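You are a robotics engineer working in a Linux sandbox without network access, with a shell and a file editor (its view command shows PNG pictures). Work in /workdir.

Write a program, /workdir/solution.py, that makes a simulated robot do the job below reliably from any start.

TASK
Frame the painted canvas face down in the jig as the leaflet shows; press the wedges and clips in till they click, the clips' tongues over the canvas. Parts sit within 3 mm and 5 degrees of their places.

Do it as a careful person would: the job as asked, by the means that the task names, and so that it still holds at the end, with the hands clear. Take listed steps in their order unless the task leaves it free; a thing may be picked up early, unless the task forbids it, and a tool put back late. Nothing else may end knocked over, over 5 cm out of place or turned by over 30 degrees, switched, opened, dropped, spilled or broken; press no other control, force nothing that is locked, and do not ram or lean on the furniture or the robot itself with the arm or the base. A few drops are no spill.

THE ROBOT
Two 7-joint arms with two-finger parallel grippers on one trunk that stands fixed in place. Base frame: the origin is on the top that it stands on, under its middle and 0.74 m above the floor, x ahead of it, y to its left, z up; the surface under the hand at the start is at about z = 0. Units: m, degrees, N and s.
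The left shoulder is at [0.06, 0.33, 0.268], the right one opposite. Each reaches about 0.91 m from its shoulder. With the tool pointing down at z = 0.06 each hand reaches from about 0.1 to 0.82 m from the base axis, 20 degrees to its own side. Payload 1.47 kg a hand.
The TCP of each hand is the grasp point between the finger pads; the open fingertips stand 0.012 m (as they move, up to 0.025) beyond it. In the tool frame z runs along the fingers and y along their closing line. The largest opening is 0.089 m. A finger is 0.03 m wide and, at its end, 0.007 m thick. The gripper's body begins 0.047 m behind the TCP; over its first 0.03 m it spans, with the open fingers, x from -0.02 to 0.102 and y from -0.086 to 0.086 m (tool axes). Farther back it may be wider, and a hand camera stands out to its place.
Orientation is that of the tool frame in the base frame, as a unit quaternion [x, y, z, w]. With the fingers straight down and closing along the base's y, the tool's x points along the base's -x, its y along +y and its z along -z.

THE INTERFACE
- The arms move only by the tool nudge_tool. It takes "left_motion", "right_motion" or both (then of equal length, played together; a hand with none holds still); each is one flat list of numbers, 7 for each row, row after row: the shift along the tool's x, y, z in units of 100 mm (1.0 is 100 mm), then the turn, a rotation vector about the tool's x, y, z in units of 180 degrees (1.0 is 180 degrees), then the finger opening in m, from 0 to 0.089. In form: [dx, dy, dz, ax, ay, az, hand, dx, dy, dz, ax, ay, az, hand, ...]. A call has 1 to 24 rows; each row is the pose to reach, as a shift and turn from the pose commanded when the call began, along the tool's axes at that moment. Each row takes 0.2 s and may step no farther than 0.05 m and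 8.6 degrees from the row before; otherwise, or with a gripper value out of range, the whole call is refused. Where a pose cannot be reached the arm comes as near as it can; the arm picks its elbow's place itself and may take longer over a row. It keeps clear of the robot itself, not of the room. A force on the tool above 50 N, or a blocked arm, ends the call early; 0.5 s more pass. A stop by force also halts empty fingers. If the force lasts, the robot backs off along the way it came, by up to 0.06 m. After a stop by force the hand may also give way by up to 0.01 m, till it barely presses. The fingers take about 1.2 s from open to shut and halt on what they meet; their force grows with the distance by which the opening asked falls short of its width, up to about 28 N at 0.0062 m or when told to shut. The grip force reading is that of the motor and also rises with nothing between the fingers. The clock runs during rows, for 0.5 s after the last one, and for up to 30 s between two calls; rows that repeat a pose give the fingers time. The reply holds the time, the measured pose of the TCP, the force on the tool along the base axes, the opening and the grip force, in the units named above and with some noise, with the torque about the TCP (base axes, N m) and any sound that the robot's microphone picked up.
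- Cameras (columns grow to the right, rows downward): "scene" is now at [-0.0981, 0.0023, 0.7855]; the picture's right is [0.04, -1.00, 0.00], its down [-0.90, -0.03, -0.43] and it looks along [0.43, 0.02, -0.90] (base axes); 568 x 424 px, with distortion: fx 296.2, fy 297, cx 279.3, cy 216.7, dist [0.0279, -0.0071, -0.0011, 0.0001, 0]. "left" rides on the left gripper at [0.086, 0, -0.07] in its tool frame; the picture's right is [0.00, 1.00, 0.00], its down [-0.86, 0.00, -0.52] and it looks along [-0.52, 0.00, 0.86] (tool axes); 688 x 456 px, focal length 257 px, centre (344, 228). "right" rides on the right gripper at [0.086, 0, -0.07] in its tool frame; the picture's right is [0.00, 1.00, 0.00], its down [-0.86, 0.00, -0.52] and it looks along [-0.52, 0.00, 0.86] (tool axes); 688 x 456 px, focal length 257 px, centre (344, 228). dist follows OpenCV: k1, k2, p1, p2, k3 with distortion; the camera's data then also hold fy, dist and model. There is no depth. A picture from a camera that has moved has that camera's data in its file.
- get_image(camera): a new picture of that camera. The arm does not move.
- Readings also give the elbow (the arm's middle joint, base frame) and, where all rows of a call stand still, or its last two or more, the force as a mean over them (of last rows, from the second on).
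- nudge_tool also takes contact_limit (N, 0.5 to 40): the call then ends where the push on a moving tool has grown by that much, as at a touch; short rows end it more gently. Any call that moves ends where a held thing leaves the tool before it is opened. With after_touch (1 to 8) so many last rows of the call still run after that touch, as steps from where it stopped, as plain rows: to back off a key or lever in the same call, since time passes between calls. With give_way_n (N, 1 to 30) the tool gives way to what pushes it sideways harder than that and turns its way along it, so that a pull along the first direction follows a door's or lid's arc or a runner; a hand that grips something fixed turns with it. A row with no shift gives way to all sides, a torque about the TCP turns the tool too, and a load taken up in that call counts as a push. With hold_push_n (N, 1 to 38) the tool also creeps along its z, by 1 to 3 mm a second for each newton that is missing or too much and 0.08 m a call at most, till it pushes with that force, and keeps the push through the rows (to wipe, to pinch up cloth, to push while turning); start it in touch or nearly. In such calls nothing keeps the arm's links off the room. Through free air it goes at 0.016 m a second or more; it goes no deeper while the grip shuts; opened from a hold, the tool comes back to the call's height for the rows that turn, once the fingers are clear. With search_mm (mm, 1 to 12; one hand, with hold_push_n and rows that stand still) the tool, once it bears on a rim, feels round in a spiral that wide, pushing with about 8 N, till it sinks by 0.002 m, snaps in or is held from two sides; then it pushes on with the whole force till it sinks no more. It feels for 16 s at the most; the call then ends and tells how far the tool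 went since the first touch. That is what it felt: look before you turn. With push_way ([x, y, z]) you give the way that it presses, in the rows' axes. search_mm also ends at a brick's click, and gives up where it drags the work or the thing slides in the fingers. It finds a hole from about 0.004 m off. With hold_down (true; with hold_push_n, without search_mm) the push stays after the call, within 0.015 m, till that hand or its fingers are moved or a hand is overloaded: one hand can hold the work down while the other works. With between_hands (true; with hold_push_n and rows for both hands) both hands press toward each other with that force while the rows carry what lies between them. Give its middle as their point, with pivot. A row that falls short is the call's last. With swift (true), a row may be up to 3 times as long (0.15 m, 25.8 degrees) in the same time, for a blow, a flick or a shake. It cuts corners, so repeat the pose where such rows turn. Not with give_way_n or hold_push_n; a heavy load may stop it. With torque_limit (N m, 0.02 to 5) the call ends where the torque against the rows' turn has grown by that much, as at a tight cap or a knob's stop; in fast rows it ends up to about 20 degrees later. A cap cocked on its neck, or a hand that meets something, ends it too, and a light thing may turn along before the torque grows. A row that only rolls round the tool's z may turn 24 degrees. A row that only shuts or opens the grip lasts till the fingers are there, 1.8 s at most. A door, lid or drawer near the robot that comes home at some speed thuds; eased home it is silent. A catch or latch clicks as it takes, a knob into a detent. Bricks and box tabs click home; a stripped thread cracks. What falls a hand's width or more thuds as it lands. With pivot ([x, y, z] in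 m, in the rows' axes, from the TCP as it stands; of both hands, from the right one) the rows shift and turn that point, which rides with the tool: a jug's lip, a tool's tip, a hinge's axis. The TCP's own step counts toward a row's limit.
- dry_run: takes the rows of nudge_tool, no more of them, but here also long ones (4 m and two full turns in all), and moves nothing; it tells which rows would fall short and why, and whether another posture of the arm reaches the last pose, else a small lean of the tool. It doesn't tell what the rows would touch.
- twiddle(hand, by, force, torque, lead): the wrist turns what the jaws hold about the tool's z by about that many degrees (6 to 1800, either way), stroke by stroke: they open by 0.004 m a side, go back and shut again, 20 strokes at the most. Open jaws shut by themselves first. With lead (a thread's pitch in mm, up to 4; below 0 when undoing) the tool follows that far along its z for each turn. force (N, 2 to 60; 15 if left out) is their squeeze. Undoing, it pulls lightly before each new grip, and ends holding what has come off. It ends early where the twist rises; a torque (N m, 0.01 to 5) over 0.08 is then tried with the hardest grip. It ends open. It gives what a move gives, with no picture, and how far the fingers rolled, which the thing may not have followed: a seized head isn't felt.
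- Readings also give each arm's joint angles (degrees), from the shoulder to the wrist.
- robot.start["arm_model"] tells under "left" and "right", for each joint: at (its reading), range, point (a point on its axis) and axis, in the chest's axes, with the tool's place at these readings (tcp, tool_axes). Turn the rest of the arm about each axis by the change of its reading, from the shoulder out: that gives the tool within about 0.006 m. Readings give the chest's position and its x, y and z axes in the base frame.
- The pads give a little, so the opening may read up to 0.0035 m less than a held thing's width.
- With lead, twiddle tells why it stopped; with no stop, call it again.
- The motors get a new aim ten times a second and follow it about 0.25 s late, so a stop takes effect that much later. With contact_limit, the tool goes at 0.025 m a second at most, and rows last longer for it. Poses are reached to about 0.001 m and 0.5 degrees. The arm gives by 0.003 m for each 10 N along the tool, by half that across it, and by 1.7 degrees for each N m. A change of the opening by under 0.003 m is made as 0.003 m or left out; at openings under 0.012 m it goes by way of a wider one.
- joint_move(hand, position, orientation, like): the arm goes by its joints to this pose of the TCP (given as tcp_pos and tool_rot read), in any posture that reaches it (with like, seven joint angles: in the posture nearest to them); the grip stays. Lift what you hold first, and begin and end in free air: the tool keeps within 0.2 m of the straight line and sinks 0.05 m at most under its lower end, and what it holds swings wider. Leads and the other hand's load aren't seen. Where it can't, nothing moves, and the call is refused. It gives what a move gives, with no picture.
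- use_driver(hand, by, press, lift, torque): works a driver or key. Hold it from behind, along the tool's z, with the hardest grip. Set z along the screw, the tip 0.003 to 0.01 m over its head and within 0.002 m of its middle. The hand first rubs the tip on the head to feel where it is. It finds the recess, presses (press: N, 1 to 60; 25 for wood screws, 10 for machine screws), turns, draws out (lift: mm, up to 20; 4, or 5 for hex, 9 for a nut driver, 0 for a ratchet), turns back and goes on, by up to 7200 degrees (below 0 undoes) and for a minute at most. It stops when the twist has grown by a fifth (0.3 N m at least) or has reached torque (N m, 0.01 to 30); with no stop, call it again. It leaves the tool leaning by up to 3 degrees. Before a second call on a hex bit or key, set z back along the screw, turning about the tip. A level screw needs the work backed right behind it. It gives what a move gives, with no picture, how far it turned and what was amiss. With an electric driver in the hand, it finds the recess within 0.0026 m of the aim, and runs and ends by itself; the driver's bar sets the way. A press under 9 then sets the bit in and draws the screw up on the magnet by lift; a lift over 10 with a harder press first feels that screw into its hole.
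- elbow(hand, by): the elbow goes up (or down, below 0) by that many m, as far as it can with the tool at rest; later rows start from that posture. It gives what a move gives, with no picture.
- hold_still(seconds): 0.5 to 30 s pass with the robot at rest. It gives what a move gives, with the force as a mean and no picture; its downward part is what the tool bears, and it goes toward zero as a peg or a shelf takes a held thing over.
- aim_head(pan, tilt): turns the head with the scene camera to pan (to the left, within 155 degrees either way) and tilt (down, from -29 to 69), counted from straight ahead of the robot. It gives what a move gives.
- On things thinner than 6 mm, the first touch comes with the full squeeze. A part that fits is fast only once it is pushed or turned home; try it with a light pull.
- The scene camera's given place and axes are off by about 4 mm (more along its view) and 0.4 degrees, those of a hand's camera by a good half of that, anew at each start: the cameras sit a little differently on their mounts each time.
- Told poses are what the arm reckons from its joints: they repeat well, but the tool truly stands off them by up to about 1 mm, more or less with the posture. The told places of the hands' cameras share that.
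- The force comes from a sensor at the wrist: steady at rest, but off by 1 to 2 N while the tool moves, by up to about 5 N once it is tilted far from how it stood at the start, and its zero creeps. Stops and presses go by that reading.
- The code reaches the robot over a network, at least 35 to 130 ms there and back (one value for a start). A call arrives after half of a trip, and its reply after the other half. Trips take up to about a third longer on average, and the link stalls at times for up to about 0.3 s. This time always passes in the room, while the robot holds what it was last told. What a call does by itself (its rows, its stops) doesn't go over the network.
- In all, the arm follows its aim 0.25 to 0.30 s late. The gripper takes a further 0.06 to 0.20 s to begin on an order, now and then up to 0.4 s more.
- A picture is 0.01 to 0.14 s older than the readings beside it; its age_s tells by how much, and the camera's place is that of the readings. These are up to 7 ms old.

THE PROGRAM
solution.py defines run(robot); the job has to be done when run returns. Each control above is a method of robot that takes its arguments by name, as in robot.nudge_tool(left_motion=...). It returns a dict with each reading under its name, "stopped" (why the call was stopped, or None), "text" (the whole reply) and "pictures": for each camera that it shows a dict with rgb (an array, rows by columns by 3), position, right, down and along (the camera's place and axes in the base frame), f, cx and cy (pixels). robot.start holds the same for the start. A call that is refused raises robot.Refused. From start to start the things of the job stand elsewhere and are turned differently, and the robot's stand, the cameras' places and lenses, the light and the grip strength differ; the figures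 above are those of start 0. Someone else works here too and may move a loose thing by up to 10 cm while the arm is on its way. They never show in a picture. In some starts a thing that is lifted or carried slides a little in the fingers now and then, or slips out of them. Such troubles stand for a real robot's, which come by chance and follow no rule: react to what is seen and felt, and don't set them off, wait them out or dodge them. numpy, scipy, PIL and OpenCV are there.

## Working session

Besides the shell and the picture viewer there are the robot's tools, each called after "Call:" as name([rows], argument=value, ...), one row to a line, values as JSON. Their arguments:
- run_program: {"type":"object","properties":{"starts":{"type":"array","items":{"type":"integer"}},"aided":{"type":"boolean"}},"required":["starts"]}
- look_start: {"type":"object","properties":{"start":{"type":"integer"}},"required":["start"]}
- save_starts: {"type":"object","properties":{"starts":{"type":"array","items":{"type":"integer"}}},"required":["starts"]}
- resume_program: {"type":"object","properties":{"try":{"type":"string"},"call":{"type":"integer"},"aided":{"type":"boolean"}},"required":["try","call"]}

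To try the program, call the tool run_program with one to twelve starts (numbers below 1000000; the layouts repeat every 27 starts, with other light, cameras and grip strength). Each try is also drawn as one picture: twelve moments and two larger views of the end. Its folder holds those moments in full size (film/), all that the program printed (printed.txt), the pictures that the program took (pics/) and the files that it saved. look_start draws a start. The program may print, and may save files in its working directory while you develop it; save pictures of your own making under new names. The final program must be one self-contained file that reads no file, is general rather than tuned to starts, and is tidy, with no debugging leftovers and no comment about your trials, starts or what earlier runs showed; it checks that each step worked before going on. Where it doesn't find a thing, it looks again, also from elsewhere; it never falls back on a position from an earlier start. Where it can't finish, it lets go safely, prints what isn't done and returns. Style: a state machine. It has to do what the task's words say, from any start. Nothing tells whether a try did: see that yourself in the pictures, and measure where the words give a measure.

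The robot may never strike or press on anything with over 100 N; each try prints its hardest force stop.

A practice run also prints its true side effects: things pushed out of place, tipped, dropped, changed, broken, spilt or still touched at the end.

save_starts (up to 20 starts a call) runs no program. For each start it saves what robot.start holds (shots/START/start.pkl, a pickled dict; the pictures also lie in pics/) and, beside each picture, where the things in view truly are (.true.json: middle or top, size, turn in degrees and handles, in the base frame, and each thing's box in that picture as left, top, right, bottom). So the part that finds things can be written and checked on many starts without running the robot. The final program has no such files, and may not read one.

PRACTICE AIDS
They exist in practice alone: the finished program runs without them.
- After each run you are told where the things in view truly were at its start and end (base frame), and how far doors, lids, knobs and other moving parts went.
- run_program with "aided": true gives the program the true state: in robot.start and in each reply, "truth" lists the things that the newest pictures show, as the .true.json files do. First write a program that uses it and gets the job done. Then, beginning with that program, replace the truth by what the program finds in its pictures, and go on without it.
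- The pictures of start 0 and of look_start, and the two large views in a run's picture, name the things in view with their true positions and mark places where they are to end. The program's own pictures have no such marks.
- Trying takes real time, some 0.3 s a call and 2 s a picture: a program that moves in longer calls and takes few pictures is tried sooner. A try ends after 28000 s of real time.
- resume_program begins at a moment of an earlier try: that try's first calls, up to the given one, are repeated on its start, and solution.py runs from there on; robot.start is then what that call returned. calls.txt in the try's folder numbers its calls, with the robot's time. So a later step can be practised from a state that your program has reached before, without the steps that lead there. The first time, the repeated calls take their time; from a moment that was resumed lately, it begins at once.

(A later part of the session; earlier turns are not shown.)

```bash
cd /workdir; cat src/f_plan.py
```

```text
# ------------------------------------------------------------------ planning

HOVER = 48.0            # how far above a grip or a seat the hand stops to look
ELBOW_ROOM = 9.0        # how much wider than a part the fingers open around it
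TRAVEL_MARGIN = 9.0
LEANS = (0, 15, -15, 25, -25, 35, -35)
ROLL_LEANS = (20, 13, 27, 34, 45, 56, 63, 70)


@dataclass(eq=False)
class Pinch:
    """Two opposite faces of a part that the pads can close on, and the patches that they must cover."""
    axis: np.ndarray
    centre: np.ndarray
    width: float
    patches: list
    cost: float = 0.0


def patch(xs, ys, zs):
    return box(*[np.linspace(values[0], values[-1], 12 if len(values) > 1 else 1) for values in (xs, ys, zs)])


PINCHES = {
    'moulding': [Pinch(Y, np.array([x, 15, 12]), BACK_WIDTH, [patch((x - 13, x + 13), (15,), (9, 17))], abs(x) / 15)
                 for x in (0, -22, 22)],
    'canvas': [Pinch(q[:3, 0], apply(q, (59.2, 0, 12)), CANVAS_HALF - CANVAS_OPENING,
                     [apply(q, patch((59.2,), (-13, 13), (11, 17)))]) for q in QUARTERS],
    'wedge': [Pinch(Y, 7.5 * Z, 11.6, [patch((x,), (0,), (0, 15)) for x in (-10.8, 10.8)]),
              Pinch(X, 7.5 * Z, 21.7, [patch((0,), (-5.8, 5.8), (0, 15))], 1.0)],
    'clip': [Pinch(Y, 6 * Z, 16.0, [patch((-8, 8), (0,), (0, 12))]),
             Pinch(X, np.array([10, 0, 7]), 36.0, [patch((10,), (-8, 8), zs) for zs in ((0, 12), (7.5, 10.4))], 0.5)],
}
# In a part's own frame: the height of whatever surrounds it in its seat, and how low fingers may go.
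SEAT_RIM = {'moulding': LIP_TOP, 'canvas': BACK_TOP - LIP_TOP, 'wedge': BACK_TOP - POCKET_FLOOR, 'clip': 0.0}
SEAT_FLOORS = {'moulding': (8.4,), 'canvas': (11.0,), 'wedge': (8.0, 5.5), 'clip': (1.2, -3.0)}


@dataclass(eq=False)
class Grip:
    """The tool's pose in a part's frame while it holds the part."""
    pose: np.ndarray
    width: float
    short: float        # how far above its seat the part is when the fingertips reach the seat's rim
    cost: float


@dataclass(eq=False)
class Move:
    """One pick and place: where the part goes, and the arm's postures above both ends."""
    thing: Thing
    arm: Arm
    grip: Grip
    target: np.ndarray
    seat: tuple
    pick: np.ndarray
    place: np.ndarray
    cost: float


def pad_place(pinch, rotation, floors):
    """Where the TCP goes so that the pads cover most of a pinch but keep above each (up, height)."""
    across, along, tip = rotation[:, 0], rotation[:, 2], tip_reach(pinch.width)
    offsets = box(np.arange(-16, 16.1, 0.5), np.arange(-8, 14, 0.25))
    tips = pinch.centre + offsets @ np.array([across, along])
    cover = np.ones(len(tips))
    for points in pinch.patches:
        local = (points - pinch.centre) @ np.c_[across, along]
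        inside = (np.abs(local[:, 0] - offsets[:, :1]) < FINGER_HALF - 1) & (local[:, 1] < offsets[:, 1:] - 0.5)
        cover = np.minimum(cover, inside.mean(axis=1))
    for up, height in floors:
        cover[tips @ up - FINGER_HALF * abs(across @ up) < height] = 0
    best = np.argmax(cover - 0.002 * np.abs(offsets[:, 0]) + 0.002 * np.minimum(offsets[:, 1], 8))
    return tips[best] - tip * along, cover[best]


def grips_between(kind, up_now, up_next, seated):
    """The ways to hold a part that has one direction up when it is taken and another when it is put."""
    corners, grips = SHAPES[kind].corners, []
    for pinch in PINCHES[kind]:
        if max(abs(pinch.axis @ up_now), abs(pinch.axis @ up_next)) > 0.4:
            continue
        start, end = (unit(up - (up @ pinch.axis) * pinch.axis) for up in (up_now, up_next))
        roll = math.degrees(math.atan2(np.cross(start, end) @ pinch.axis, start @ end))
        if abs(roll) > 100:
            continue
        leans = [roll / 2 + lean for lean in LEANS] if abs(roll) < 50 else np.sign(roll) * np.array(ROLL_LEANS)
        for (rank, lean), floor in itertools.product(enumerate(leans), SEAT_FLOORS[kind] if seated else [None]):
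            along = -apply(turn(pinch.axis, lean), start)
            rotation = np.c_[np.cross(pinch.axis, along), pinch.axis, along]
            floors = [(up, (corners @ up).min() + 1.2) for up in (start, end) if kind != 'clip' or up[2] < 0.95]
            if kind == 'moulding' or kind == 'clip' and start[2] > 0.95:
                floors.append((Z, SEAT_FLOORS[kind][0]))
            position, cover = pad_place(pinch, rotation, floors + [(Z, floor)] * seated)
            lowest = position[2] + tip_reach(pinch.width) * along[2] - FINGER_HALF * abs(rotation[2, 0])
            short = max(0.0, SEAT_RIM[kind] + 0.5 - lowest) * seated
            if cover > 0.3:
                cost = pinch.cost + 0.7 * ((rank + 1) // 2) + 6 * max(0, 0.45 - cover) + 0.3 * short
                grips += [Grip(make_pose(rotation, position) @ half, pinch.width, short, cost) for half in QUARTERS[::2]]
    return grips


class Planner:
    """Finds grips, postures and paths that keep the arms and their loads clear of everything."""

    def __init__(self, scene):
        self.scene, self.grips, self.sites, self.banned = scene, {}, {}, []

    def link_room(self, arm, balls, solids, parked):
        """How far the links keep from the bench, the things, the other arm and their own shoulder."""
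        radii = np.r_[LINK_RADII, HAND_RADII]
        other = next(each for each in self.scene.arms if each is not arm)
        links = balls[:, 3:len(LINK_RADII)]
        room = (np.minimum(solids.distance(links), links[..., 2]) - LINK_RADII[3:]).min(axis=1)
        others = other.balls((other.home if parked else other.joints)[None])[1][0]
        between = np.linalg.norm(balls[:, 1:, None] - others, axis=3)
        between[:, :, 0] = np.linalg.norm(np.maximum(balls[:, 1:] - others[0], (-np.inf, -np.inf, 0)), axis=2)
        own = np.linalg.norm(balls[:, 8:, None] - balls[:, None, :2], axis=3)
        return np.min([room, (between - radii[1:, None] - radii).min(axis=(1, 2)) - 10,
                       between[:, :-2, :-2].min(axis=(1, 2)) - ARM_GAP,
                       (own - radii[8:, None] - radii[:2]).min(axis=(1, 2))], axis=0)

    def site(self, arm, tool, width, without=(), hover=HOVER):
        """The cost and posture for coming straight down to a tool pose, or None where the arm can't."""
        key = (arm.name, tool.round(2).tobytes(), width, tuple(without), hover)
        if key not in self.sites:
            self.sites[key] = self._site(arm, tool, width, without, hover)
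        return self.sites[key]

    def _site(self, arm, tool, width, without, hover):
        if np.linalg.norm(tool[:2, 3] - arm.base[:2]) > 900 or any(
                name == arm.name and max(apart(tool, pose)) < 8 for name, pose in self.banned):
            return None
        points = apply(tool, np.concatenate([hand_points(width + gap, 3.5) for gap in {0, ELBOW_ROOM * (width > 0)}]))
        points = points + np.array([0, 10, hover])[:, None, None] * Z
        near = [thing for thing in self.scene.things if thing not in without
                and np.linalg.norm(thing.middle - tool[:3, 3]) < thing.shape.radius + 230]
        firm = [thing for thing in near if thing.seat or thing.kind == 'jig' or self.scene.carries(thing, tool)]
        if points[..., 2].min() < 0.5 or any(thing.distance(points) < 0.2 for thing in firm):
            return None
        room = min([self.scene.fixed.distance(points).min() - 6]
                   + [thing.distance(points) - 4 * (thing.kind == 'leaflet') for thing in near if thing not in firm])
        low = arm.postures(tool) if room > 1.5 else []
        if not len(low):
            return None
        high, reached = arm.solve(shift(z=hover) @ tool, low)
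        solids = self.scene.solids(without)
        links = np.minimum(*(self.link_room(arm, arm.balls(joints)[1], solids, True) for joints in (low, high)))
        costs = (np.abs(low[:, 2]) + 0.15 * np.maximum(12 - links, 0) + 0.35 * max(7 - room, 0)
                 + 3 * np.maximum(np.abs(low[:, 3] - 2.0) - 0.85, 0) + 3 * np.maximum(np.abs(low[:, 6]) - 2.7, 0))
        costs[~(reached & arm.comfortable(high) & (links > 0))] = np.inf
        return (costs.min(), high[costs.argmin()]) if np.isfinite(costs.min()) else None

    def forget(self):
        self.sites = {}

    def moves(self, thing, pose, targets):
        """Every workable move of a part from a pose to one of the (target, seat, cost), the likeliest first."""
        trials = []
        for target, seat, cost in targets:
            key = (thing.kind, tuple(pose[2, :3].round(2)), tuple(target[2, :3].round(2)), seat is not None)
            if key not in self.grips:
                self.grips[key] = grips_between(thing.kind, pose[2, :3], target[2, :3], seat is not None)
            for grip, arm in itertools.product(self.grips[key], self.scene.arms):
                reach = [np.linalg.norm(apply(p @ grip.pose, (0, 0, -250))[:2] - arm.base[:2]) for p in (pose, target)]
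                strain = sum(max(abs(r - 450) - 170, 0) for r in reach) / 50
                low_camera = sum(max(-(p @ grip.pose)[2, 0], 0) for p in (pose, target))
                if max(reach) < 800:
                    trials.append((cost + grip.cost + 2 * low_camera, strain, arm, grip, target, seat))
        for cost, _, arm, grip, target, seat in sorted(trials, key=lambda trial: trial[0] + trial[1]):
            pick = self.site(arm, pose @ grip.pose, grip.width, [thing])
            place = pick and self.site(arm, shift(z=grip.short) @ target @ grip.pose, grip.width, [thing])
            if place:
                travel = np.abs(pick[1] - place[1]).max() / 8
                yield Move(thing, arm, grip, target, seat, pick[1], place[1], cost + pick[0] + place[0] + travel)

    def chain(self, thing, pose, seats, length):
        """The first of so many moves that bring a part from a pose into one of the seats, and their cost."""
        if length == 1:
            moves = itertools.islice(self.moves(thing, pose, seats), 12)
            return min(moves, key=lambda move: move.cost, default=None)
        if not any(self.site(arm, pose @ grip.pose, grip.width, [thing]) for arm in self.scene.arms
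                   for grip in self.any_grips(thing.kind, pose)):
            return None
        found, tried = [], []
        for move in self.moves(thing, pose, self.scene.stations(thing, pose, length - 1)):
            if any(move.target is target for target in tried):
                continue
            tried.append(move.target)
            rest = self.chain(thing, move.target, seats, length - 1)
            if rest:
                move.cost += rest.cost + 1
                found.append(move)
            if len(found) >= (4 if length == 2 else 1) or len(tried) >= (30 if length == 2 else 8):
                break
        return min(found, key=lambda move: move.cost, default=None)

    def any_grips(self, kind, pose):
        key = (kind, tuple(pose[2, :3].round(2)))
        if key not in self.grips:
            self.grips[key] = grips_between(kind, pose[2, :3], pose[2, :3], False)
        return self.grips[key]

    def viewpoint(self, arm, spot, distances, avoid=()):
        """A posture from which the arm's camera sees a spot, from other directions than those to avoid."""
        solids, trials = self.scene.solids(), []
        for (rank, distance), slant, heading in itertools.product(enumerate(distances), (20, 0, 35), range(0, 360, 30)):
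            camera = (shift(*spot) @ turn(Z, heading) @ turn(X, 180 - slant) @ shift(z=-distance) @ turn(X, -11))
            tool = camera @ inverse(arm.mount)
            nearest = min([np.linalg.norm(unit(camera[:3, 3] - spot) - other) for other in avoid], default=1)
            wrist = np.linalg.norm(apply(tool, (0, 0, -250))[:2] - arm.base[:2])
            if wrist < 800 and not solids.hide((spot + 25 * Z)[None], camera[:3, 3])[0]:
                trials.append((rank + abs(slant - 20) / 25 + apart(tool, arm.pose)[1] / 150
                               + max(abs(wrist - 450) - 170, 0) / 60 + 4 * max(1 - 2 * nearest, 0), tool))
        for _, tool in sorted(trials, key=lambda trial: trial[0])[:70]:
            site = self._site(arm, tool, arm.asked, (), 0.0)
            if site and site[0] < 2.2 and self.room(arm, site[1][None], self.outline(arm), solids)[0] > TRAVEL_MARGIN:
                return site[1], tool
        return None

    @staticmethod
    def outline(arm, load=None):
        """Points over the hand and over the (shape, pose in the tool frame) that it carries."""
        points = [hand_points(max(arm.width, 0), 8)]
        if load:
            points += [apply(load[1], each[::len(each) // 150 + 1]) for each in (load[0].points, load[0].skin)]
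        return np.concatenate(points)

    def room(self, arm, joints, outline, solids):
        poses, balls = arm.balls(joints)
        points = apply_many(poses, outline)
        return np.minimum(np.minimum(solids.distance(points), points[..., 2]).min(axis=1),
                          self.link_room(arm, balls, solids, False) + TRAVEL_MARGIN)

    def path(self, arm, goal, outline, without=(), low=False):
        """Postures that lead to the goal, each reached from the last by turning all joints evenly."""
        solids, start = self.scene.obstacles(without), arm.joints
        end_rooms = self.room(arm, np.array([start, goal]), outline, solids)
        shares = np.linspace(0, 1, 5)[:, None]
        seeds = start + shares * (goal - start)
        poses = arm.forward(seeds)[0]
        poses[:, 2, 3] = poses[0, 2, 3] + shares[:, 0] * (poses[-1, 2, 3] - poses[0, 2, 3])
        detours = [shift(x, 0, z) for x in (0, -70, -150, 70) for z in (0, 30, 90, 200, 330)]
        vias, reached = arm.solve(np.concatenate([d @ poses for d in detours]), np.tile(seeds, (len(detours), 1)))
        vias = vias[reached & arm.comfortable(vias)]
        nodes = np.r_[[start, goal], vias]
        places = arm.forward(nodes)[0][:, :3, 3]
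        level = max(places[0, 2], places[1, 2])
        sound = {0: True, 1: True}

        def length(a, b):
            return (np.abs(nodes[a] - nodes[b]).max() + np.linalg.norm(places[a] - places[b]) / 400 + 0.5
                    + max(places[b, 2] - level, 0) / (25 if low else 300))

        def is_free(a, b):
            if b not in sound:
                sound[b] = self.room(arm, nodes[[b]], outline, solids)[0] > TRAVEL_MARGIN
            if not sound[b]:
                return False
            count = int(np.abs(nodes[a] - nodes[b]).max() / 0.1 + np.linalg.norm(places[a] - places[b]) / 25) + 3
            shares = np.linspace(0, 1, count)
            joints = nodes[a] + shares[:, None] * (nodes[b] - nodes[a])
            way = arm.forward(joints)[0][:, :3, 3]
            stray = way - places[a] - shares[:, None] * (places[b] - places[a])
            if (np.linalg.norm(stray, axis=1).max() > 140 or way[:, 2].min() < way[[0, -1], 2].min() - 30
                    or low and stray[:, 2].max() > 25):
                return False
            margin = np.full(count, TRAVEL_MARGIN)
            for end, index in ((a, 0), (b, -1)):
                if end < 2:
                    margin = np.minimum(margin, end_rooms[end] - 1 + np.linalg.norm(way - way[index], axis=1) / 8)
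            return (self.room(arm, joints, outline, solids) > margin).all()

        queue, came_from, checks = [(0.0, 0.0, 0, 0)], {}, 0
        while queue and checks < 1500:
            _, cost, node, before = heapq.heappop(queue)
            checks += node not in came_from
            if node in came_from or node and not is_free(before, node):
                continue
            came_from[node] = before
            if node == 1:
                route = [1]
                while came_from[route[-1]]:
                    route.append(came_from[route[-1]])
                return nodes[route[::-1]]
            for other in set(range(1, len(nodes))) - set(came_from):
                total = cost + length(node, other)
                heapq.heappush(queue, (total + (length(other, 1) if other > 1 else 0), total, other, node))
        raise Trouble(f'no clear path for the {arm.name} arm')
```

```bash
cd /workdir; cat src/g_job.py src/h_run.py; cat src/t_log.py src/t_x.py 2>/dev/null; ls dev
```

```text
# ------------------------------------------------------------------ the job

STEPS = ('moulding', 'wedge', 'canvas', 'clip')
SURVEY_HEIGHT = 420.0
TOUCH, CLICK_PUSHES = 3.0, (24.0, 32.0, 38.0)                                # N
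SEAT_PUSH = {'moulding': 6.0, 'wedge': 8.0, 'canvas': 3.0, 'clip': 8.0}     # N
# How far above its seat a part is when it stands on the seat's rim, and when it has surely gone in.
ON_RIM = {'moulding': STOP_TOP - PLATE_TOP, 'wedge': SEAT_RIM['wedge'], 'canvas': SEAT_RIM['canvas'], 'clip': PIN_LENGTH}
GONE_IN = {'moulding': 2.0, 'wedge': 6.2, 'canvas': 2.5, 'clip': 4.6}
# Where a part is tried around the place at which its seat was seen, along and across the camera's view.
TRIES = [(0, 0), (0, 0), (1.2, 0), (-1.2, 0), (0, 1.2), (0, -1.2), (2.4, 0), (-2.4, 0),
         (1.4, 1.4), (-1.4, -1.4), (-1.4, 1.4), (1.4, -1.4)]
SQUASH = {'canvas': 14.0}       # how far a soft part gives in the grip
MOST_TROUBLES, MOST_SWEEPS = 40, 3


class Job:
    """The state machine: each state is a method that returns the next one."""

    def __init__(self, robot):
        self.arms = [Arm(robot, name) for name in ('right', 'left')]
        self.scene = Scene(self.arms)
        self.planner = Planner(self.scene)
        self.views = []         # the pictures taken before the cameras were calibrated
        self.move = None        # the pick and place under way
        self.origin = None      # the pose and the seat from which its part was taken
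        self.held = None        # the pose of the part in the tool frame, while it is held
        self.site = None        # the arm's name and the tool pose that it is working toward
        self.spots = []         # the places that are still to be searched
        self.looked = []        # the places that were searched, each with the direction it was seen from
        self.tries = self.clicks = self.troubles = self.sweeps = 0

    def run(self, state):
        while state:
            try:
                state = state()
            except Trouble as trouble:
                print('Trouble:', trouble)
                self.troubles += 1
                state = self.recover if self.troubles <= MOST_TROUBLES else self.give_up

    # -------------------------------------------------------------- motions that the states share

    def go(self, arm, joints, pose=None):
        """Take an arm to a posture by a clear path, once the other arm is out of the way."""
        for other in self.arms:
            if other is not arm and np.abs(other.joints - other.home).max() > 0.3:
                self.travel(other, other.home)
        self.travel(arm, joints, pose)

    def travel(self, arm, joints, pose=None):
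        loaded = self.held is not None and arm is self.move.arm
        outline = self.planner.outline(arm, (self.move.thing.shape, self.held) if loaded else None)
        route = self.planner.path(arm, joints, outline, [self.move.thing] if loaded else [], loaded)
        poses = list(arm.forward(route)[0])
        for posture, goal in zip(route, poses if pose is None else poses[:-1] + [pose]):
            reply = arm.swing(posture, goal)
            self.check_hold()
            if reply['stopped']:
                raise Trouble(f'the {arm.name} arm was stopped: {reply["stopped"]}')

    def go_above(self, arms, tools, width, without=(), hover=HOVER):
        """Go above the handiest of some tool poses; gives the arm and that pose."""
        for arm in arms:
            sites = [(self.planner.site(arm, tool, width, without, hover), tool) for tool in tools]
            sites = [(site[0] + np.abs(site[1] - arm.joints).max(), site[1], tool) for site, tool in sites if site]
            if sites:
                _, joints, tool = min(sites, key=lambda site: site[0])
                self.site = (arm.name, tool)
                arm.grip(width)
                self.go(arm, joints, shift(z=hover) @ tool)
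                return arm, tool
        raise Trouble('no arm gets there')

    def look_at(self, arms, spot, distances, avoid=()):
        """A picture of a spot by the first of these arms that can take one, or None."""
        for arm in arms:
            viewpoint = self.planner.viewpoint(arm, spot, distances, avoid)
            if viewpoint:
                self.site = (arm.name, viewpoint[1])
                self.go(arm, *viewpoint)
                return arm.look()
        return None

    def arms_near(self, spot):
        return sorted(self.arms, key=lambda arm: np.linalg.norm(arm.pose[:3, 3] - spot))

    def check_hold(self):
        if self.held is not None:
            arm, thing = self.move.arm, self.move.thing
            thing.pose = arm.pose @ self.held
            if not -4 - SQUASH.get(thing.kind, 0) < arm.width - self.move.grip.width < 4:
                self.held = self.site = None
                raise Trouble(f'the {thing.kind} is not in the fingers')

    def lower(self, arm, tool, force=TOUCH, step=1.0):
        """Go to a pose but stop at a touch; gives how far above that pose the tool ends."""
        arm.glide(tool, step=step, contact_limit=force)
        self.check_hold()
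        return arm.pose[2, 3] - tool[2, 3]

    def rise(self, arm, height):
        arm.glide(shift(z=height) @ arm.aim)
        self.check_hold()

    # -------------------------------------------------------------- getting to know the bench

    def survey(self):
        """Look over the whole bench from above with each hand, till the jig and the leaflet are found."""
        for arm in self.arms:
            if arm.pose[2, 3] < 330:
                self.rise(arm, 335 - arm.pose[2, 3])
            arm.grip(0)
        for x, arm in itertools.product((330, 230, 420), self.arms):
            for y in (-60, 190, 440):
                camera = shift(x, arm.side * y, SURVEY_HEIGHT) @ turn(Z, -90 * arm.side) @ make_pose(np.c_[Y, X, -Z], 0)
                tool = camera @ inverse(arm.mount)
                for joints in arm.postures(tool)[:1]:
                    self.go(arm, joints, tool)
                    self.views.append(arm.look())
                    self.scene.find_landmarks(self.views[-1])
            if arm is self.arms[-1] and self.scene.one('jig') and self.scene.one('leaflet'):
                return self.calibrate
        return self.give_up

    def calibrate(self):
        """Measure each arm's height on the jig's plate and its camera's place against the jig."""
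        jig, leaflet = self.scene.one('jig'), self.scene.one('leaflet')
        jig.pose, jig.seat = shift(z=-jig.pose[2, 3]) @ jig.pose, FIXED
        for arm in self.arms[::-1]:
            self.touch_plate(arm, jig)
            directions = []
            for distance, offset in ((250, 70 * Y), (180, -60 * X), (230, -70 * Y), (170, 30 * X)):
                view = self.look_at([arm], jig.middle + offset, (distance,), directions)
                if view:
                    self.views.append(view)
                    directions.append(unit(view.eye - jig.middle - offset))
            pose = calibrate(arm, jig.pose, [view for view in self.views if view.arm is arm])
            if arm is self.arms[-1]:
                jig.pose = pose
            arm.revise(pose[:3, 3] - jig.pose[:3, 3])
            arm.slack = 4
        leaflet.pose[2, 3], leaflet.seen_from = 0, np.inf
        self.scene.things = [jig, leaflet]
        for view in self.views:
            view.mask_hand()
            self.scene.observe(view)
        self.views = []
        return self.choose

    def touch_plate(self, arm, jig):
        spot = shift(*jig.middle[:2], PLATE_TOP + tip_reach(0))
        tools = [spot @ turn(Z, heading) @ shift(along, 0, 1) @ DOWNWARD for heading in range(0, 360, 45) for along in (0, 40)]
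        tool = self.go_above([arm], tools, 0, (), 20.0)[1]
        self.lower(arm, shift(z=4) @ tool, step=4.0)
        self.lower(arm, shift(z=-5) @ tool, 2.5)
        height = arm.pose[2, 3] - spot[2, 3]
        if arm.reply['stopped'] and abs(height) < 3:
            arm.revise(height * Z)
        self.rise(arm, 40)

    def search(self):
        """Look at one more spot of the bench: first where parts were lost, then everywhere."""
        for thing in self.scene.lost:
            self.spots = [thing.middle * (1, 1, 0)] * 3 + self.spots
        self.scene.lost = []
        if not self.spots:
            self.sweeps += 1
            if self.sweeps > MOST_SWEEPS:
                return self.give_up
            self.planner.banned = []
            self.spots = self.scene.sweep()
        spot = self.spots.pop(0)
        avoid = [direction for place, direction in self.looked[-40:] if np.linalg.norm(place - spot) < 80]
        view = self.look_at(self.arms_near(spot), spot, (230, 300, 180), avoid)
        if view:
            self.looked.append((spot, unit(view.eye - spot)))
            self.scene.observe(view)
        return self.choose

    # -------------------------------------------------------------- one pick and place

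    def choose(self):
        """Plan the next move of the first step that is not done."""
        self.move = self.site = None
        self.planner.forget()
        if self.views or not self.scene.one('jig'):
            return self.survey
        missing = self.scene.missing()
        self.scene.lost = [thing for thing in self.scene.lost if thing.kind in missing]
        kind = next((kind for kind in STEPS if self.undone(kind)), None)
        if kind is None:
            return self.leave
        if self.unpressed():
            return self.press
        if any(thing.seat == IN_HAND for thing in self.scene.lost):
            return self.search
        seats = self.scene.open_seats(kind)
        loose = sorted((thing for thing in self.scene.of_kind(kind) if thing.loose),
                       key=lambda thing: (thing.failures, -thing.score))
        for length, thing in itertools.product(range(1, 5), loose):
            self.move = self.planner.chain(thing, thing.pose, seats, length)
            if self.move:
                self.spots = []
                return self.approach
        return self.search

    def undone(self, kind):
        """How many parts of a kind are not yet in their seats, or not yet pressed home."""
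        return COUNTS[kind] - sum(thing.framed and (thing.clicked or kind not in SMALL) for thing in self.scene.of_kind(kind))

    def unpressed(self):
        return next((thing for thing in self.scene.things if thing.kind in SMALL and thing.framed and not thing.clicked), None)

    def approach(self):
        """Go above the part with open fingers and look at it closely."""
        move = self.move
        arm, thing, planned = move.arm, move.thing, move.thing.pose
        self.site = (arm.name, planned @ move.grip.pose)
        arm.grip(move.grip.width + ELBOW_ROOM)
        self.go(arm, move.pick, shift(z=HOVER) @ planned @ move.grip.pose)
        self.scene.observe(arm.look())
        if thing not in self.scene.things:
            return self.choose
        thing.pose = nearest_likeness(thing.kind, thing.pose, planned)
        distance, angle = apart(thing.pose, planned)
        self.planner.forget()
        if distance > 10 or angle > 15 or not self.planner.site(arm, thing.pose @ move.grip.pose, move.grip.width, [thing]):
            return self.choose
        return self.grasp

    def grasp(self):
        """Come down around the part and shut the fingers, which square it up between them."""
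        move = self.move
        arm, thing, tool = move.arm, move.thing, move.thing.pose @ move.grip.pose
        arm.glide(shift(z=HOVER - 15) @ tool)
        if self.lower(arm, tool, step=3.0) > 2.5:
            raise Trouble(f'the fingers met something above the {thing.kind}')
        if arm.reply['stopped']:
            self.rise(arm, 1.0)
        arm.grip(0, rest=5 if thing.kind in SQUASH else 1)
        off = untwist(inverse(arm.pose) @ tool) * (1, 0, 1, 0, 1, 0)
        self.held, self.origin = twist(off) @ inverse(move.grip.pose), (thing.pose, thing.seat)
        thing.seat, self.clicks = IN_HAND, arm.clicks
        self.check_hold()
        return self.carry

    def carry(self):
        move, self.tries = self.move, 0
        self.site = (move.arm.name, shift(z=move.grip.short) @ move.target @ move.grip.pose)
        self.rise(move.arm, 30)
        self.go(move.arm, move.place, shift(z=HOVER) @ self.site[1])
        return self.sight

    def sight(self):
        """Look at the part in the fingers and at the place where it is to go."""
        move = self.move
        arm, thing = move.arm, move.thing
        view = arm.look()
        before = self.held
        if thing.kind == 'canvas':
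            slid, support = fit_held(thing.shape.squeezed(self.held, arm.width / move.grip.width), np.eye(4), view)
            self.held = slid @ self.held
        else:
            self.held, support = fit_held(thing.shape, self.held, view)
        print('held', thing.kind, d6(before, self.held), round(support, 2), 'err', arm.error)
        thing.pose = view.tool @ self.held
        if move.seat and move.seat[0] != 'block':
            self.scene.locate(view)
            move.target = nearest_likeness(thing.kind, self.scene.seat_pose(move.seat), move.target)
        else:
            self.scene.observe(view)
            if move.seat:
                if not self.scene.one('block'):
                    raise Trouble('the block has gone')
                self.scene.refit(self.scene.one('block'), view, spread_of((3, 3, 0), (0, 0, 2)))
                move.target = make_pose(move.target[:3, :3], self.scene.seat_pose(move.seat)[:3, 3])
        if not move.seat:
            return self.set_down
        return self.feel if thing.kind in SMALL else self.insert

    def feel(self):
        """Touch the rim of the seat with the part, to learn how far it stands out of the fingers."""
        move = self.move
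        arm, thing = move.arm, move.thing
        tool = move.target @ shift(0, 7, ON_RIM[thing.kind]) @ inverse(self.held)
        arm.glide(shift(z=12) @ tool)
        early = self.lower(arm, shift(z=-6) @ tool, 2.0) - 6
        print('feel', round(early, 1), arm.force)
        if not arm.reply['stopped'] or early > 10:
            raise Trouble(f'the rim of the seat for the {thing.kind} is not where it was seen')
        ray = unit(thing.middle - (arm.pose @ arm.mount)[:3, 3])
        self.held = inverse(arm.pose) @ shift(*ray[:2] * early / max(-ray[2], 0.5), -early) @ arm.pose @ self.held
        self.rise(arm, 6)
        return self.insert

    def insert(self):
        """Lower the part into its seat; where it stays on the rim, lift it and try close by."""
        move = self.move
        arm, kind = move.arm, move.thing.kind
        tool = move.target @ inverse(self.held)
        along, across = TRIES[self.tries]
        tool = shift(*along * np.cross(tool[:3, 1], Z) + across * tool[:3, 1]) @ tool
        if kind == 'moulding':
            outward = shift(*-4 * move.target[:3, 1])
            arm.swing(arm.joints, shift(z=28) @ outward @ tool)
            self.lower(arm, shift(z=ON_RIM[kind] + 1.4) @ outward @ tool, step=3.0)
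            self.lower(arm, shift(z=ON_RIM[kind] + 1.4) @ tool, 10)
        else:
            arm.swing(arm.joints, shift(z=ON_RIM[kind] + 7) @ tool)
        gap = self.lower(arm, shift(z=move.grip.short - 1) @ tool, SEAT_PUSH[kind]) + move.grip.short - 1
        print('gap', kind, move.seat, self.tries, round(gap, 1), round(move.grip.short, 1), arm.force)
        if gap < GONE_IN[kind]:
            return self.release
        self.rise(arm, ON_RIM[kind] + 20 - gap)
        self.tries += 1
        if self.tries == len(TRIES):
            raise Trouble(f'the {kind} does not go into its seat')
        return self.sight if self.tries % 4 == 1 else self.insert

    def set_down(self):
        """Put the part down on the mat."""
        move = self.move
        tool = move.target @ inverse(self.held)
        move.arm.glide(shift(z=25) @ tool)
        self.lower(move.arm, shift(z=-3) @ tool, step=2.0)
        return self.release

    def release(self):
        move = self.move
        arm, thing = move.arm, move.thing
        self.held, thing.pose, thing.seat, thing.seen_from = None, move.target, move.seat, np.inf
        thing.clicked = thing.framed and arm.clicks > self.clicks
        arm.grip(move.grip.width + ELBOW_ROOM)
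        self.rise(arm, HOVER)
        return self.check

    def check(self):
        """See whether the part has stayed where it was put; a wedge is felt when it is pressed."""
        thing = self.move.thing
        if thing.loose:
            self.scene.observe(self.move.arm.look())
            print('put', thing in self.scene.things, d6(self.move.target, thing.pose), round(thing.score, 2))
        elif thing.kind != 'wedge':
            view = self.move.arm.look()
            self.scene.locate(view)
            if not self.scene.sits(thing, view) and not thing.clicked:
                thing.seat = None
                self.scene.observe(view)
                raise Trouble(f'the {thing.kind} does not sit in its place')
        return self.choose

    def press(self):
        """Press a wedge or a clip home with the shut fingertips, till it clicks."""
        thing = self.unpressed()
        top = thing.pose @ shift(z=WEDGE_HEIGHT if thing.kind == 'wedge' else CLIP_TOP)
        tools = [top @ turn(Z, heading) @ DOWNWARD @ shift(z=-tip_reach(0) - 1) for heading in range(0, 360, 30)]
        arm, tool = self.go_above(self.arms_near(thing.middle), tools, 0, [thing], 15.0)
        clicks = arm.clicks
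        gap = self.lower(arm, shift(z=-4) @ tool, 2.0) - 3
        print('touch', round(gap, 1))
        if not arm.reply['stopped'] or gap > GONE_IN[thing.kind] + 0.5:
            thing.seat = IN_HAND
            self.scene.lose(thing)
            raise Trouble(f'the {thing.kind} does not stand in its seat')
        for force in CLICK_PUSHES:
            if arm.clicks == clicks:
                arm.glide(arm.aim, rest=8, hold_push_n=force)
                print(force, round(arm.pose[2, 3] - tool[2, 3] + 1, 1), arm.force, arm.clicks - clicks)
        thing.clicked = arm.clicks > clicks
        self.rise(arm, HOVER + 12)
        if not thing.clicked:
            raise Trouble(f'the {thing.kind} did not click')
        return self.choose

    # -------------------------------------------------------------- when things go wrong, and the end

    def recover(self):
        """Get the hands clear; a part in the fingers is put back, and one that fell is sought."""
        move = self.move
        if self.site:
            self.planner.banned.append(self.site)
        self.site = None
        if move:
            move.thing.failures += 1
        if self.held is not None and self.origin:
            (move.target, move.seat), move.place, self.origin = self.origin, move.pick, None
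            return self.carry
        if move and move.thing.seat == IN_HAND:
            self.move = self.held = None
            self.scene.lose(move.thing)
            self.let_go(move.arm, move.grip.width + ELBOW_ROOM)
        for arm in self.arms:
            if arm.pose[2, 3] < 100:
                self.rise(arm, 110 - arm.pose[2, 3])
        return self.choose

    def let_go(self, arm, opening):
        """Set whatever is between the fingers down where it is, and open them."""
        if arm.asked == 0 and arm.width > 2:
            self.lower(arm, shift(z=tip_reach(arm.width) - arm.pose[2, 3]) @ arm.aim, step=3.0)
        arm.grip(max(opening, arm.width + ELBOW_ROOM))

    def give_up(self):
        """Let go safely and tell what is not done."""
        print('Not done:', ', '.join(f'{self.undone(kind)} of {COUNTS[kind]} {kind}' for kind in STEPS if self.undone(kind)))
        self.held = None
        for arm in self.arms:
            with contextlib.suppress(Trouble):
                self.let_go(arm, 0)
                self.rise(arm, max(150 - arm.pose[2, 3], 0))
        return self.leave

    def leave(self):
        """Take both hands away from the work."""
        for arm in self.arms:
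            with contextlib.suppress(Trouble):
                self.travel(arm, arm.home)
        return None


def run(robot):
    job = Job(robot)
    job.run(job.survey)
import pickle, time, copy, os, functools, traceback
np.set_printoptions(precision=2, suppress=True, linewidth=170)
TRACE, LOOKS = [], []
class Spy:
    def __init__(self, robot):
        self._r, self.n, self.start, self.Refused, self.truth = robot, 0, robot.start, robot.Refused, None
    def __getattr__(self, name):
        if name.startswith('_'): raise AttributeError(name)
        f = getattr(self._r, name)
        def call(**k):
            self.n += 1
            try:
                r = f(**k)
            except self.Refused as e:
                TRACE.append('%d %s REFUSED %s' % (self.n, name, e)); raise
            self.truth = r.get('truth', self.truth)
            if name != 'get_image':
                h = k.get('hand') or ('left' if 'left_motion' in k else 'right')
                o = {a: b for a, b in k.items() if 'motion' not in a and a not in ('hand', 'position', 'orientation', 'like')}
                extra = {a: b for a, b in r.items() if not a.startswith(('left', 'right', 'chest', 'head', 'stopped')) and a not in ('t', 'text', 'pictures', 'truth', 'stopped')}
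                TRACE.append('%d t%.0f %s %s %s p%s F%s w%.1f %s %s' % (self.n, r['t'], name[:5], h[0], ' '.join('%s=%s' % (a[:4], b) for a, b in o.items()), (1000 * np.array(r[h + '_tcp_pos'])).round(1), np.round(r[h + '_ft_force'], 1), 1000 * r[h + '_grip_width'], ('TOUCH' if 'as was asked' in (r['stopped'] or '') else r['stopped'] or ''), extra or ''))
                if os.environ.get('TXT') or 'click' in r['text'] or 'thud' in r['text'] or 'search_mm' in k: TRACE.append('   TXT ' + ' | '.join(l for l in r['text'].split('\n') if not l.startswith(('left_', 'right_', 'chest', 'head', 't:')) and 'truth' not in l)[:500])
            return r
        return call
def snapshot(job):
    arms = {a.name: {k: copy.deepcopy(v) for k, v in a.__dict__.items() if k not in ('robot', 'reply')} for a in job.arms}
    things = [dict(t.__dict__) for t in job.scene.things]
    m = job.move and dict(job.move.__dict__, thing=job.scene.things.index(job.move.thing) if job.move.thing in job.scene.things else None, arm=job.move.arm.name, grip=dict(job.move.grip.__dict__))
    rest = {k: v for k, v in job.__dict__.items() if k not in ('arms', 'scene', 'planner', 'views', 'move') and not callable(v)}
    return copy.deepcopy(dict(arms=arms, things=things, move=m, rest=rest, on_mat=job.scene.on_mat, lost=[dict(t.__dict__) for t in job.scene.lost], banned=job.planner.banned))
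def restore(job, s):
    s = copy.deepcopy(s)
    for a in job.arms: a.__dict__.update(s['arms'][a.name])
    job.scene.things = []
    for t in s['things']:
        x = Thing(t['kind'], t['pose']); x.__dict__.update(t); job.scene.things.append(x)
    job.scene.lost = [Thing(**t) for t in s.get('lost', [])]; job.planner.banned = s.get('banned', [])
    job.scene.on_mat = s['on_mat']; job.__dict__.update(s['rest'])
    m = s['move']
    job.move = m and m['thing'] is not None and Move(**dict(m, thing=job.scene.things[m['thing']], arm=next(a for a in job.arms if a.name == m['arm']), grip=Grip(**m['grip']))) or None
STATES = "survey calibrate choose search approach grasp carry sight feel set_down insert release press check inspect leave recover put_back give_up nudge let_go clear drag".split()
def d6(a,b): return untwist(inverse(a)@b)*[1,1,1,57.3,57.3,57.3]
def run(robot):
    global print
    spy, states, t0 = Spy(robot), [], time.process_time()
    resume = globals().get('RESUME')
    if resume:
        old = pickle.load(open('/workdir/runs/%s/log.pkl' % resume[0], 'rb'))
        now, spy.start = robot.start, old['start']
    job = Job(spy)
    real_print = print
    def print(*a):
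        TRACE.append('>> ' + ' '.join(map(str, a)))
    look = Arm.look
    def spied(arm):
        s = snapshot(job); v = look(arm)
        LOOKS.append(dict(n=spy.n, state=states[-1][1], arm=arm.name, told=v.told, opening=v.opening, focal=v.focal, centre=v.centre, snap=s, truth=spy.truth))
        TRACE.append('%d look %s' % (spy.n, arm.name))
        return v
    Arm.look = spied
    def wrap(name, f):
        @functools.wraps(f)
        def state():
            states.append((spy.n, name, snapshot(job))); m = job.move
            TRACE.append('== %s @%d cpu%.0f' % (name, spy.n, time.process_time() - t0) + (' %s %s->%s %s w%.0f cost%.1f' % (m.thing.kind, m.thing.middle.round(), m.seat or m.target[:2, 3].round(), m.arm.name, m.grip.width, m.cost) if name == 'approach' else ''))
            if globals().get('STOP') and STOP(job, name): return None
            return f()
        return state
    for name in STATES:
        if hasattr(job, name): setattr(job, name, wrap(name, getattr(job, name)))
    first = job.survey
    if resume:
        n, name, s = [x for x in old['states'] if x[0] == resume[1] and (len(resume) < 3 or x[1] == resume[2])][0]
        restore(job, s); spy.n = n; first = getattr(job, name)
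        for a in job.arms: a.note(now); a.aim = a.__dict__.get("aim") if "aim" in s["arms"][a.name] else a.pose
    try:
        job.run(first)
    except Exception:
        print(traceback.format_exc())
    states.append((spy.n, 'choose', snapshot(job)))
    open('trace.txt', 'w').write('\n'.join(TRACE) + '\n')
    pickle.dump(dict(looks=LOOKS, states=states, start=spy.start), open('log.pkl', 'wb'))
    real_print('\n'.join(l[3:160] for l in TRACE if l.startswith('>> ') and ('Not done' in l or 'Trouble' in l or 'Traceback' in l or 'done' in l))[-900:])
    real_print('calls', spy.n, 'looks', len(LOOKS), 'cpu', round(time.process_time() - t0), 'troubles', job.troubles)
def STOP(job,name): return job.troubles>4 or job.sweeps>1
S.py
base0.py
build.py
cal1.pkl
cal2.pkl
e1.py
e2.py
e3.py
e4.py
e5.py
e6.py
ed.py
expl.py
kin0.py
lg.py
m2.py
m3.py
m_all.py
m_def.py
m_jig.py
m_o.py
meas.py
p1.py
t1.py
t10.py
t11.py
t12.py
t13.py
t14.py
t15.py
t16.py
t17.py
t2.py
t3.py
t4.py
t5.py
t6.py
t7.py
t8.py
t9.py
tl.sh
tr.py
vw.py
```

```bash
cd /workdir; cat dev/lg.py dev/tl.sh dev/t8.py dev/ed.py dev/build.py dev/p1.py; ls runs; ls shots | head -40
```

```text
from tr import *
from PIL import Image
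exec(open('/workdir/src/t_log.py').read().split('STATES =')[0].replace('np.set_printoptions','#'))
class Log:
    def __init__(s,run):
        s.dir=glob.glob('/workdir/runs/%s*'%run)[0]; s.D=pickle.load(open(s.dir+'/log.pkl','rb'))
        s.looks={l['n']:l for l in s.D['looks']}
        s.files=sorted(glob.glob(s.dir+'/pics/*_left.png')+glob.glob(s.dir+'/pics/*_right.png'),key=lambda f:int(os.path.basename(f).split('_')[0]))
        s.files=[f for f in s.files if not os.path.basename(f).startswith('000_')][-len(s.looks):]
        s.files=dict(zip(s.looks,s.files))
    def job(s,snap):
        rb=Rb();rb.start=s.D['start'];j=Job(rb);restore(j,snap);return j
    def state(s,n,name=None):
        return s.job([x for x in s.D['states'] if x[0]==n and name in (None,x[1])][0][2])
    def at(s,n,job=None):
        l=s.looks[n];j=job or s.job(l['snap']);a=next(a for a in j.arms if a.name==l['arm'])
        cam=l['told']@a.mount;a.pose=shift(*-a.error)@l['told'];a.width=l['opening']
        pic=dict(rgb=np.array(Image.open(s.files[n]).convert('RGB')),right=cam[:3,0],down=cam[:3,1],along=cam[:3,2],position=cam[:3,3]/1000,f=l['focal'],cx=l['centre'][0]+.5,cy=l['centre'][1]+.5)
        return j,View(a,pic)
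    def after(s,n):
        return s.job([x for x in s.D['states'] if x[0]>=n][0][2])
    def truth(s,n): return s.looks[n]['truth']
def zoom(view,things,centre,half=60,scale=5,screens=(),dots=True):
    c=view.project(np.asarray(centre,float))[0];u0,v0=int(c[0]-half),int(c[1]-half)
    im=cv2.warpAffine(bgr(dict(rgb=view.rgb)),np.array([[scale,0,(.5-u0)*scale-.5],[0,scale,(.5-v0)*scale-.5]]),(int(2*half*scale),)*2,flags=cv2.INTER_CUBIC)
    im=(255*(im/255.)**0.7).astype(np.uint8)
    for t in things if dots else []:
        e=match_edges(view,t.shape,t.pose,2,screens)
        if len(e.points):
            for u,v in (view.project(e.points)[0]+.5-(u0,v0))*scale: cv2.circle(im,(int(u),int(v)),1,(255,255,0),-1)
    return im
def d6(a,b): return untwist(inverse(a)@b)*[1,1,1,57.3,57.3,57.3]
#!/bin/bash
# compact log of a run
grep -E '^>>|== approach|== search|heard|REFUSED' /workdir/runs/$1*/trace.txt | grep -v "'snap'" | cut -c1-${2:-130}
from lg import *
L=Log(sys.argv[1]);ims=[]
for n in map(int,sys.argv[2:]):
    j,v=L.at(n);k=L.after(n);t=k.move.thing if k.move else j.move.thing
    for a,b in zip(j.arms,k.arms): a.error=b.error
    things=[x for x in k.scene.things if x is t or x.seat and x.kind in('moulding','block','wedge','clip','canvas') or x.kind=='block']
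    big=t.shape.radius>50
    c=t.middle+(v.ground(v.project(t.middle)[0]-(0,15),t.middle[2])-t.middle)
    h,s=(228,1.05) if big else (70,3.4)
    ims+=[zoom(v,things,c,h,s,dots=False)[:476,:476],zoom(v,things,c,h,s,k.scene.screens(*[x for x in k.scene.things if x is not t]))[:476,:476]]
sheet(ims,4,'/workdir/pics/m1.png')
def sub(p,a,b,n=1):
    p='/workdir/src/'+p+'.py' if '/' not in p else p
    s=open(p).read(); assert a in s,(p,a); open(p,'w').write(s.replace(a,b) if n==0 else s.replace(a,b,n))
def between(p,a,b,new):
    p='/workdir/src/'+p+'.py'
    s=open(p).read(); i=s.index(a); j=s.index(b,i) if b else len(s); open(p,'w').write(s[:i]+new+s[j:])
import sys,glob,os
def source(tail=None):
    s=''.join(open(f).read() for f in sorted(glob.glob('/workdir/src/[a-h]_*.py')))
    if tail:
        for t in tail.split(','): s+='\n\n'+open('/workdir/src/%s.py'%t).read()
    return s.rstrip()+'\n'
if __name__=='__main__':
    open('/workdir/solution.py','w').write(source(sys.argv[1] if len(sys.argv)>1 else None))
from tr import *
def layout(k):
    vs,T=start_views(k);arms=[v.arm for v in vs];sc=Scene(arms);rng=np.random.default_rng(k)
    for t in T:
        kk,P=truth_pose(t)
        if kk=='clip': P=shift(P[0,3],P[1,3])@turn(Z,rng.uniform(0,360))@resting('clip',Y*rng.choice([-1,1]))
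        if kk in SHAPES: sc.things.append(Thing(kk,P,1,seat=FIXED if kk=='pad' else None))
    b=sc.one('block').pose[:3,3];sc.things.append(Thing('jig',shift(b[0]-45,b[1]-420),1))
    sc.on_mat=(sc.cells[:,0]<700)&(sc.cells[:,1]<b[1]+230)&(sc.cells[:,1]>b[1]-1050)
    for a in arms:
        a.joints=a.postures(shift(300, a.side * 620, 330) @ turn(Z, 180 + a.side * 50) @ DOWNWARD)[0];a.pose=a.forward(a.joints[None])[0][0]
    return sc
if __name__=='__main__':
  for k in map(int,sys.argv[1:]):
    sc=layout(k);pl=Planner(sc);print('==',k,sc.one('jig').middle,sc.missing());t0=time.time()
    park={a:a.joints for a in sc.arms}
    for kind in ('moulding','wedge','canvas','clip'):
        for _ in range(20):
            loose=[t for t in sc.of_kind(kind) if not t.seat or t.seat[0]=='block']
            if not loose or (kind!='moulding' and len([t for t in sc.of_kind('moulding') if t.seat])<4): break
            t=time.time();pl.forget();m=None
            for n in (1,2,3,4):
                ms=[]
                for th in loose:
                    ms+=filter(None,[pl.chain(th,th.pose,sc.open_seats(kind),n)])
                    if ms: break
                if ms: m=ms[0];break
            if not m: print('STUCK',kind,[t.middle for t in loose],round(time.time()-t,1));break
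            t1=time.time();a=m.arm;a.width=m.grip.width
            try:
                p1=pl.path(a,m.pick,pl.outline(a));a.joints=m.pick
                p2=pl.path(a,m.place,pl.outline(a,(m.thing.shape,inverse(m.grip.pose))),[m.thing],True)
            except Trouble as e: print(e);p1=p2=[]
            a.joints=park[a]
            lean=[round(math.degrees(math.acos(-(p@m.grip.pose)[2,2]))) for p in (m.thing.pose,m.target)]
            print(kind[:4],m.thing.middle.round(),'n',n,a.name[0],m.seat or m.target[:2,3].round(),'w',m.grip.width,'lean',lean,'short %.1f cost %.1f'%(m.grip.short,m.cost),'q3',np.degrees([m.pick[2],m.place[2]]).round(),'hops',len(p1),len(p2),'t %.1f %.1f'%(t1-t,time.time()-t1))
            m.thing.pose,m.thing.seat=m.target,m.seat
    print('total',round(time.time()-t0))
001_start0
004_start1
005_start1
006_start0
006_start22
007_start1
008_start1
009_start1
010_start1
011_start1
012_start1
013_start1
014_start1
015_start1
016_start1
017_start1
018_start1
019_start1
020_start1
020_start2
020_start3
0
1
10
11
12
13
14
15
16
17
18
19
2
20
21
22
23
24
25
26
3
4
5
6
7
8
9
```

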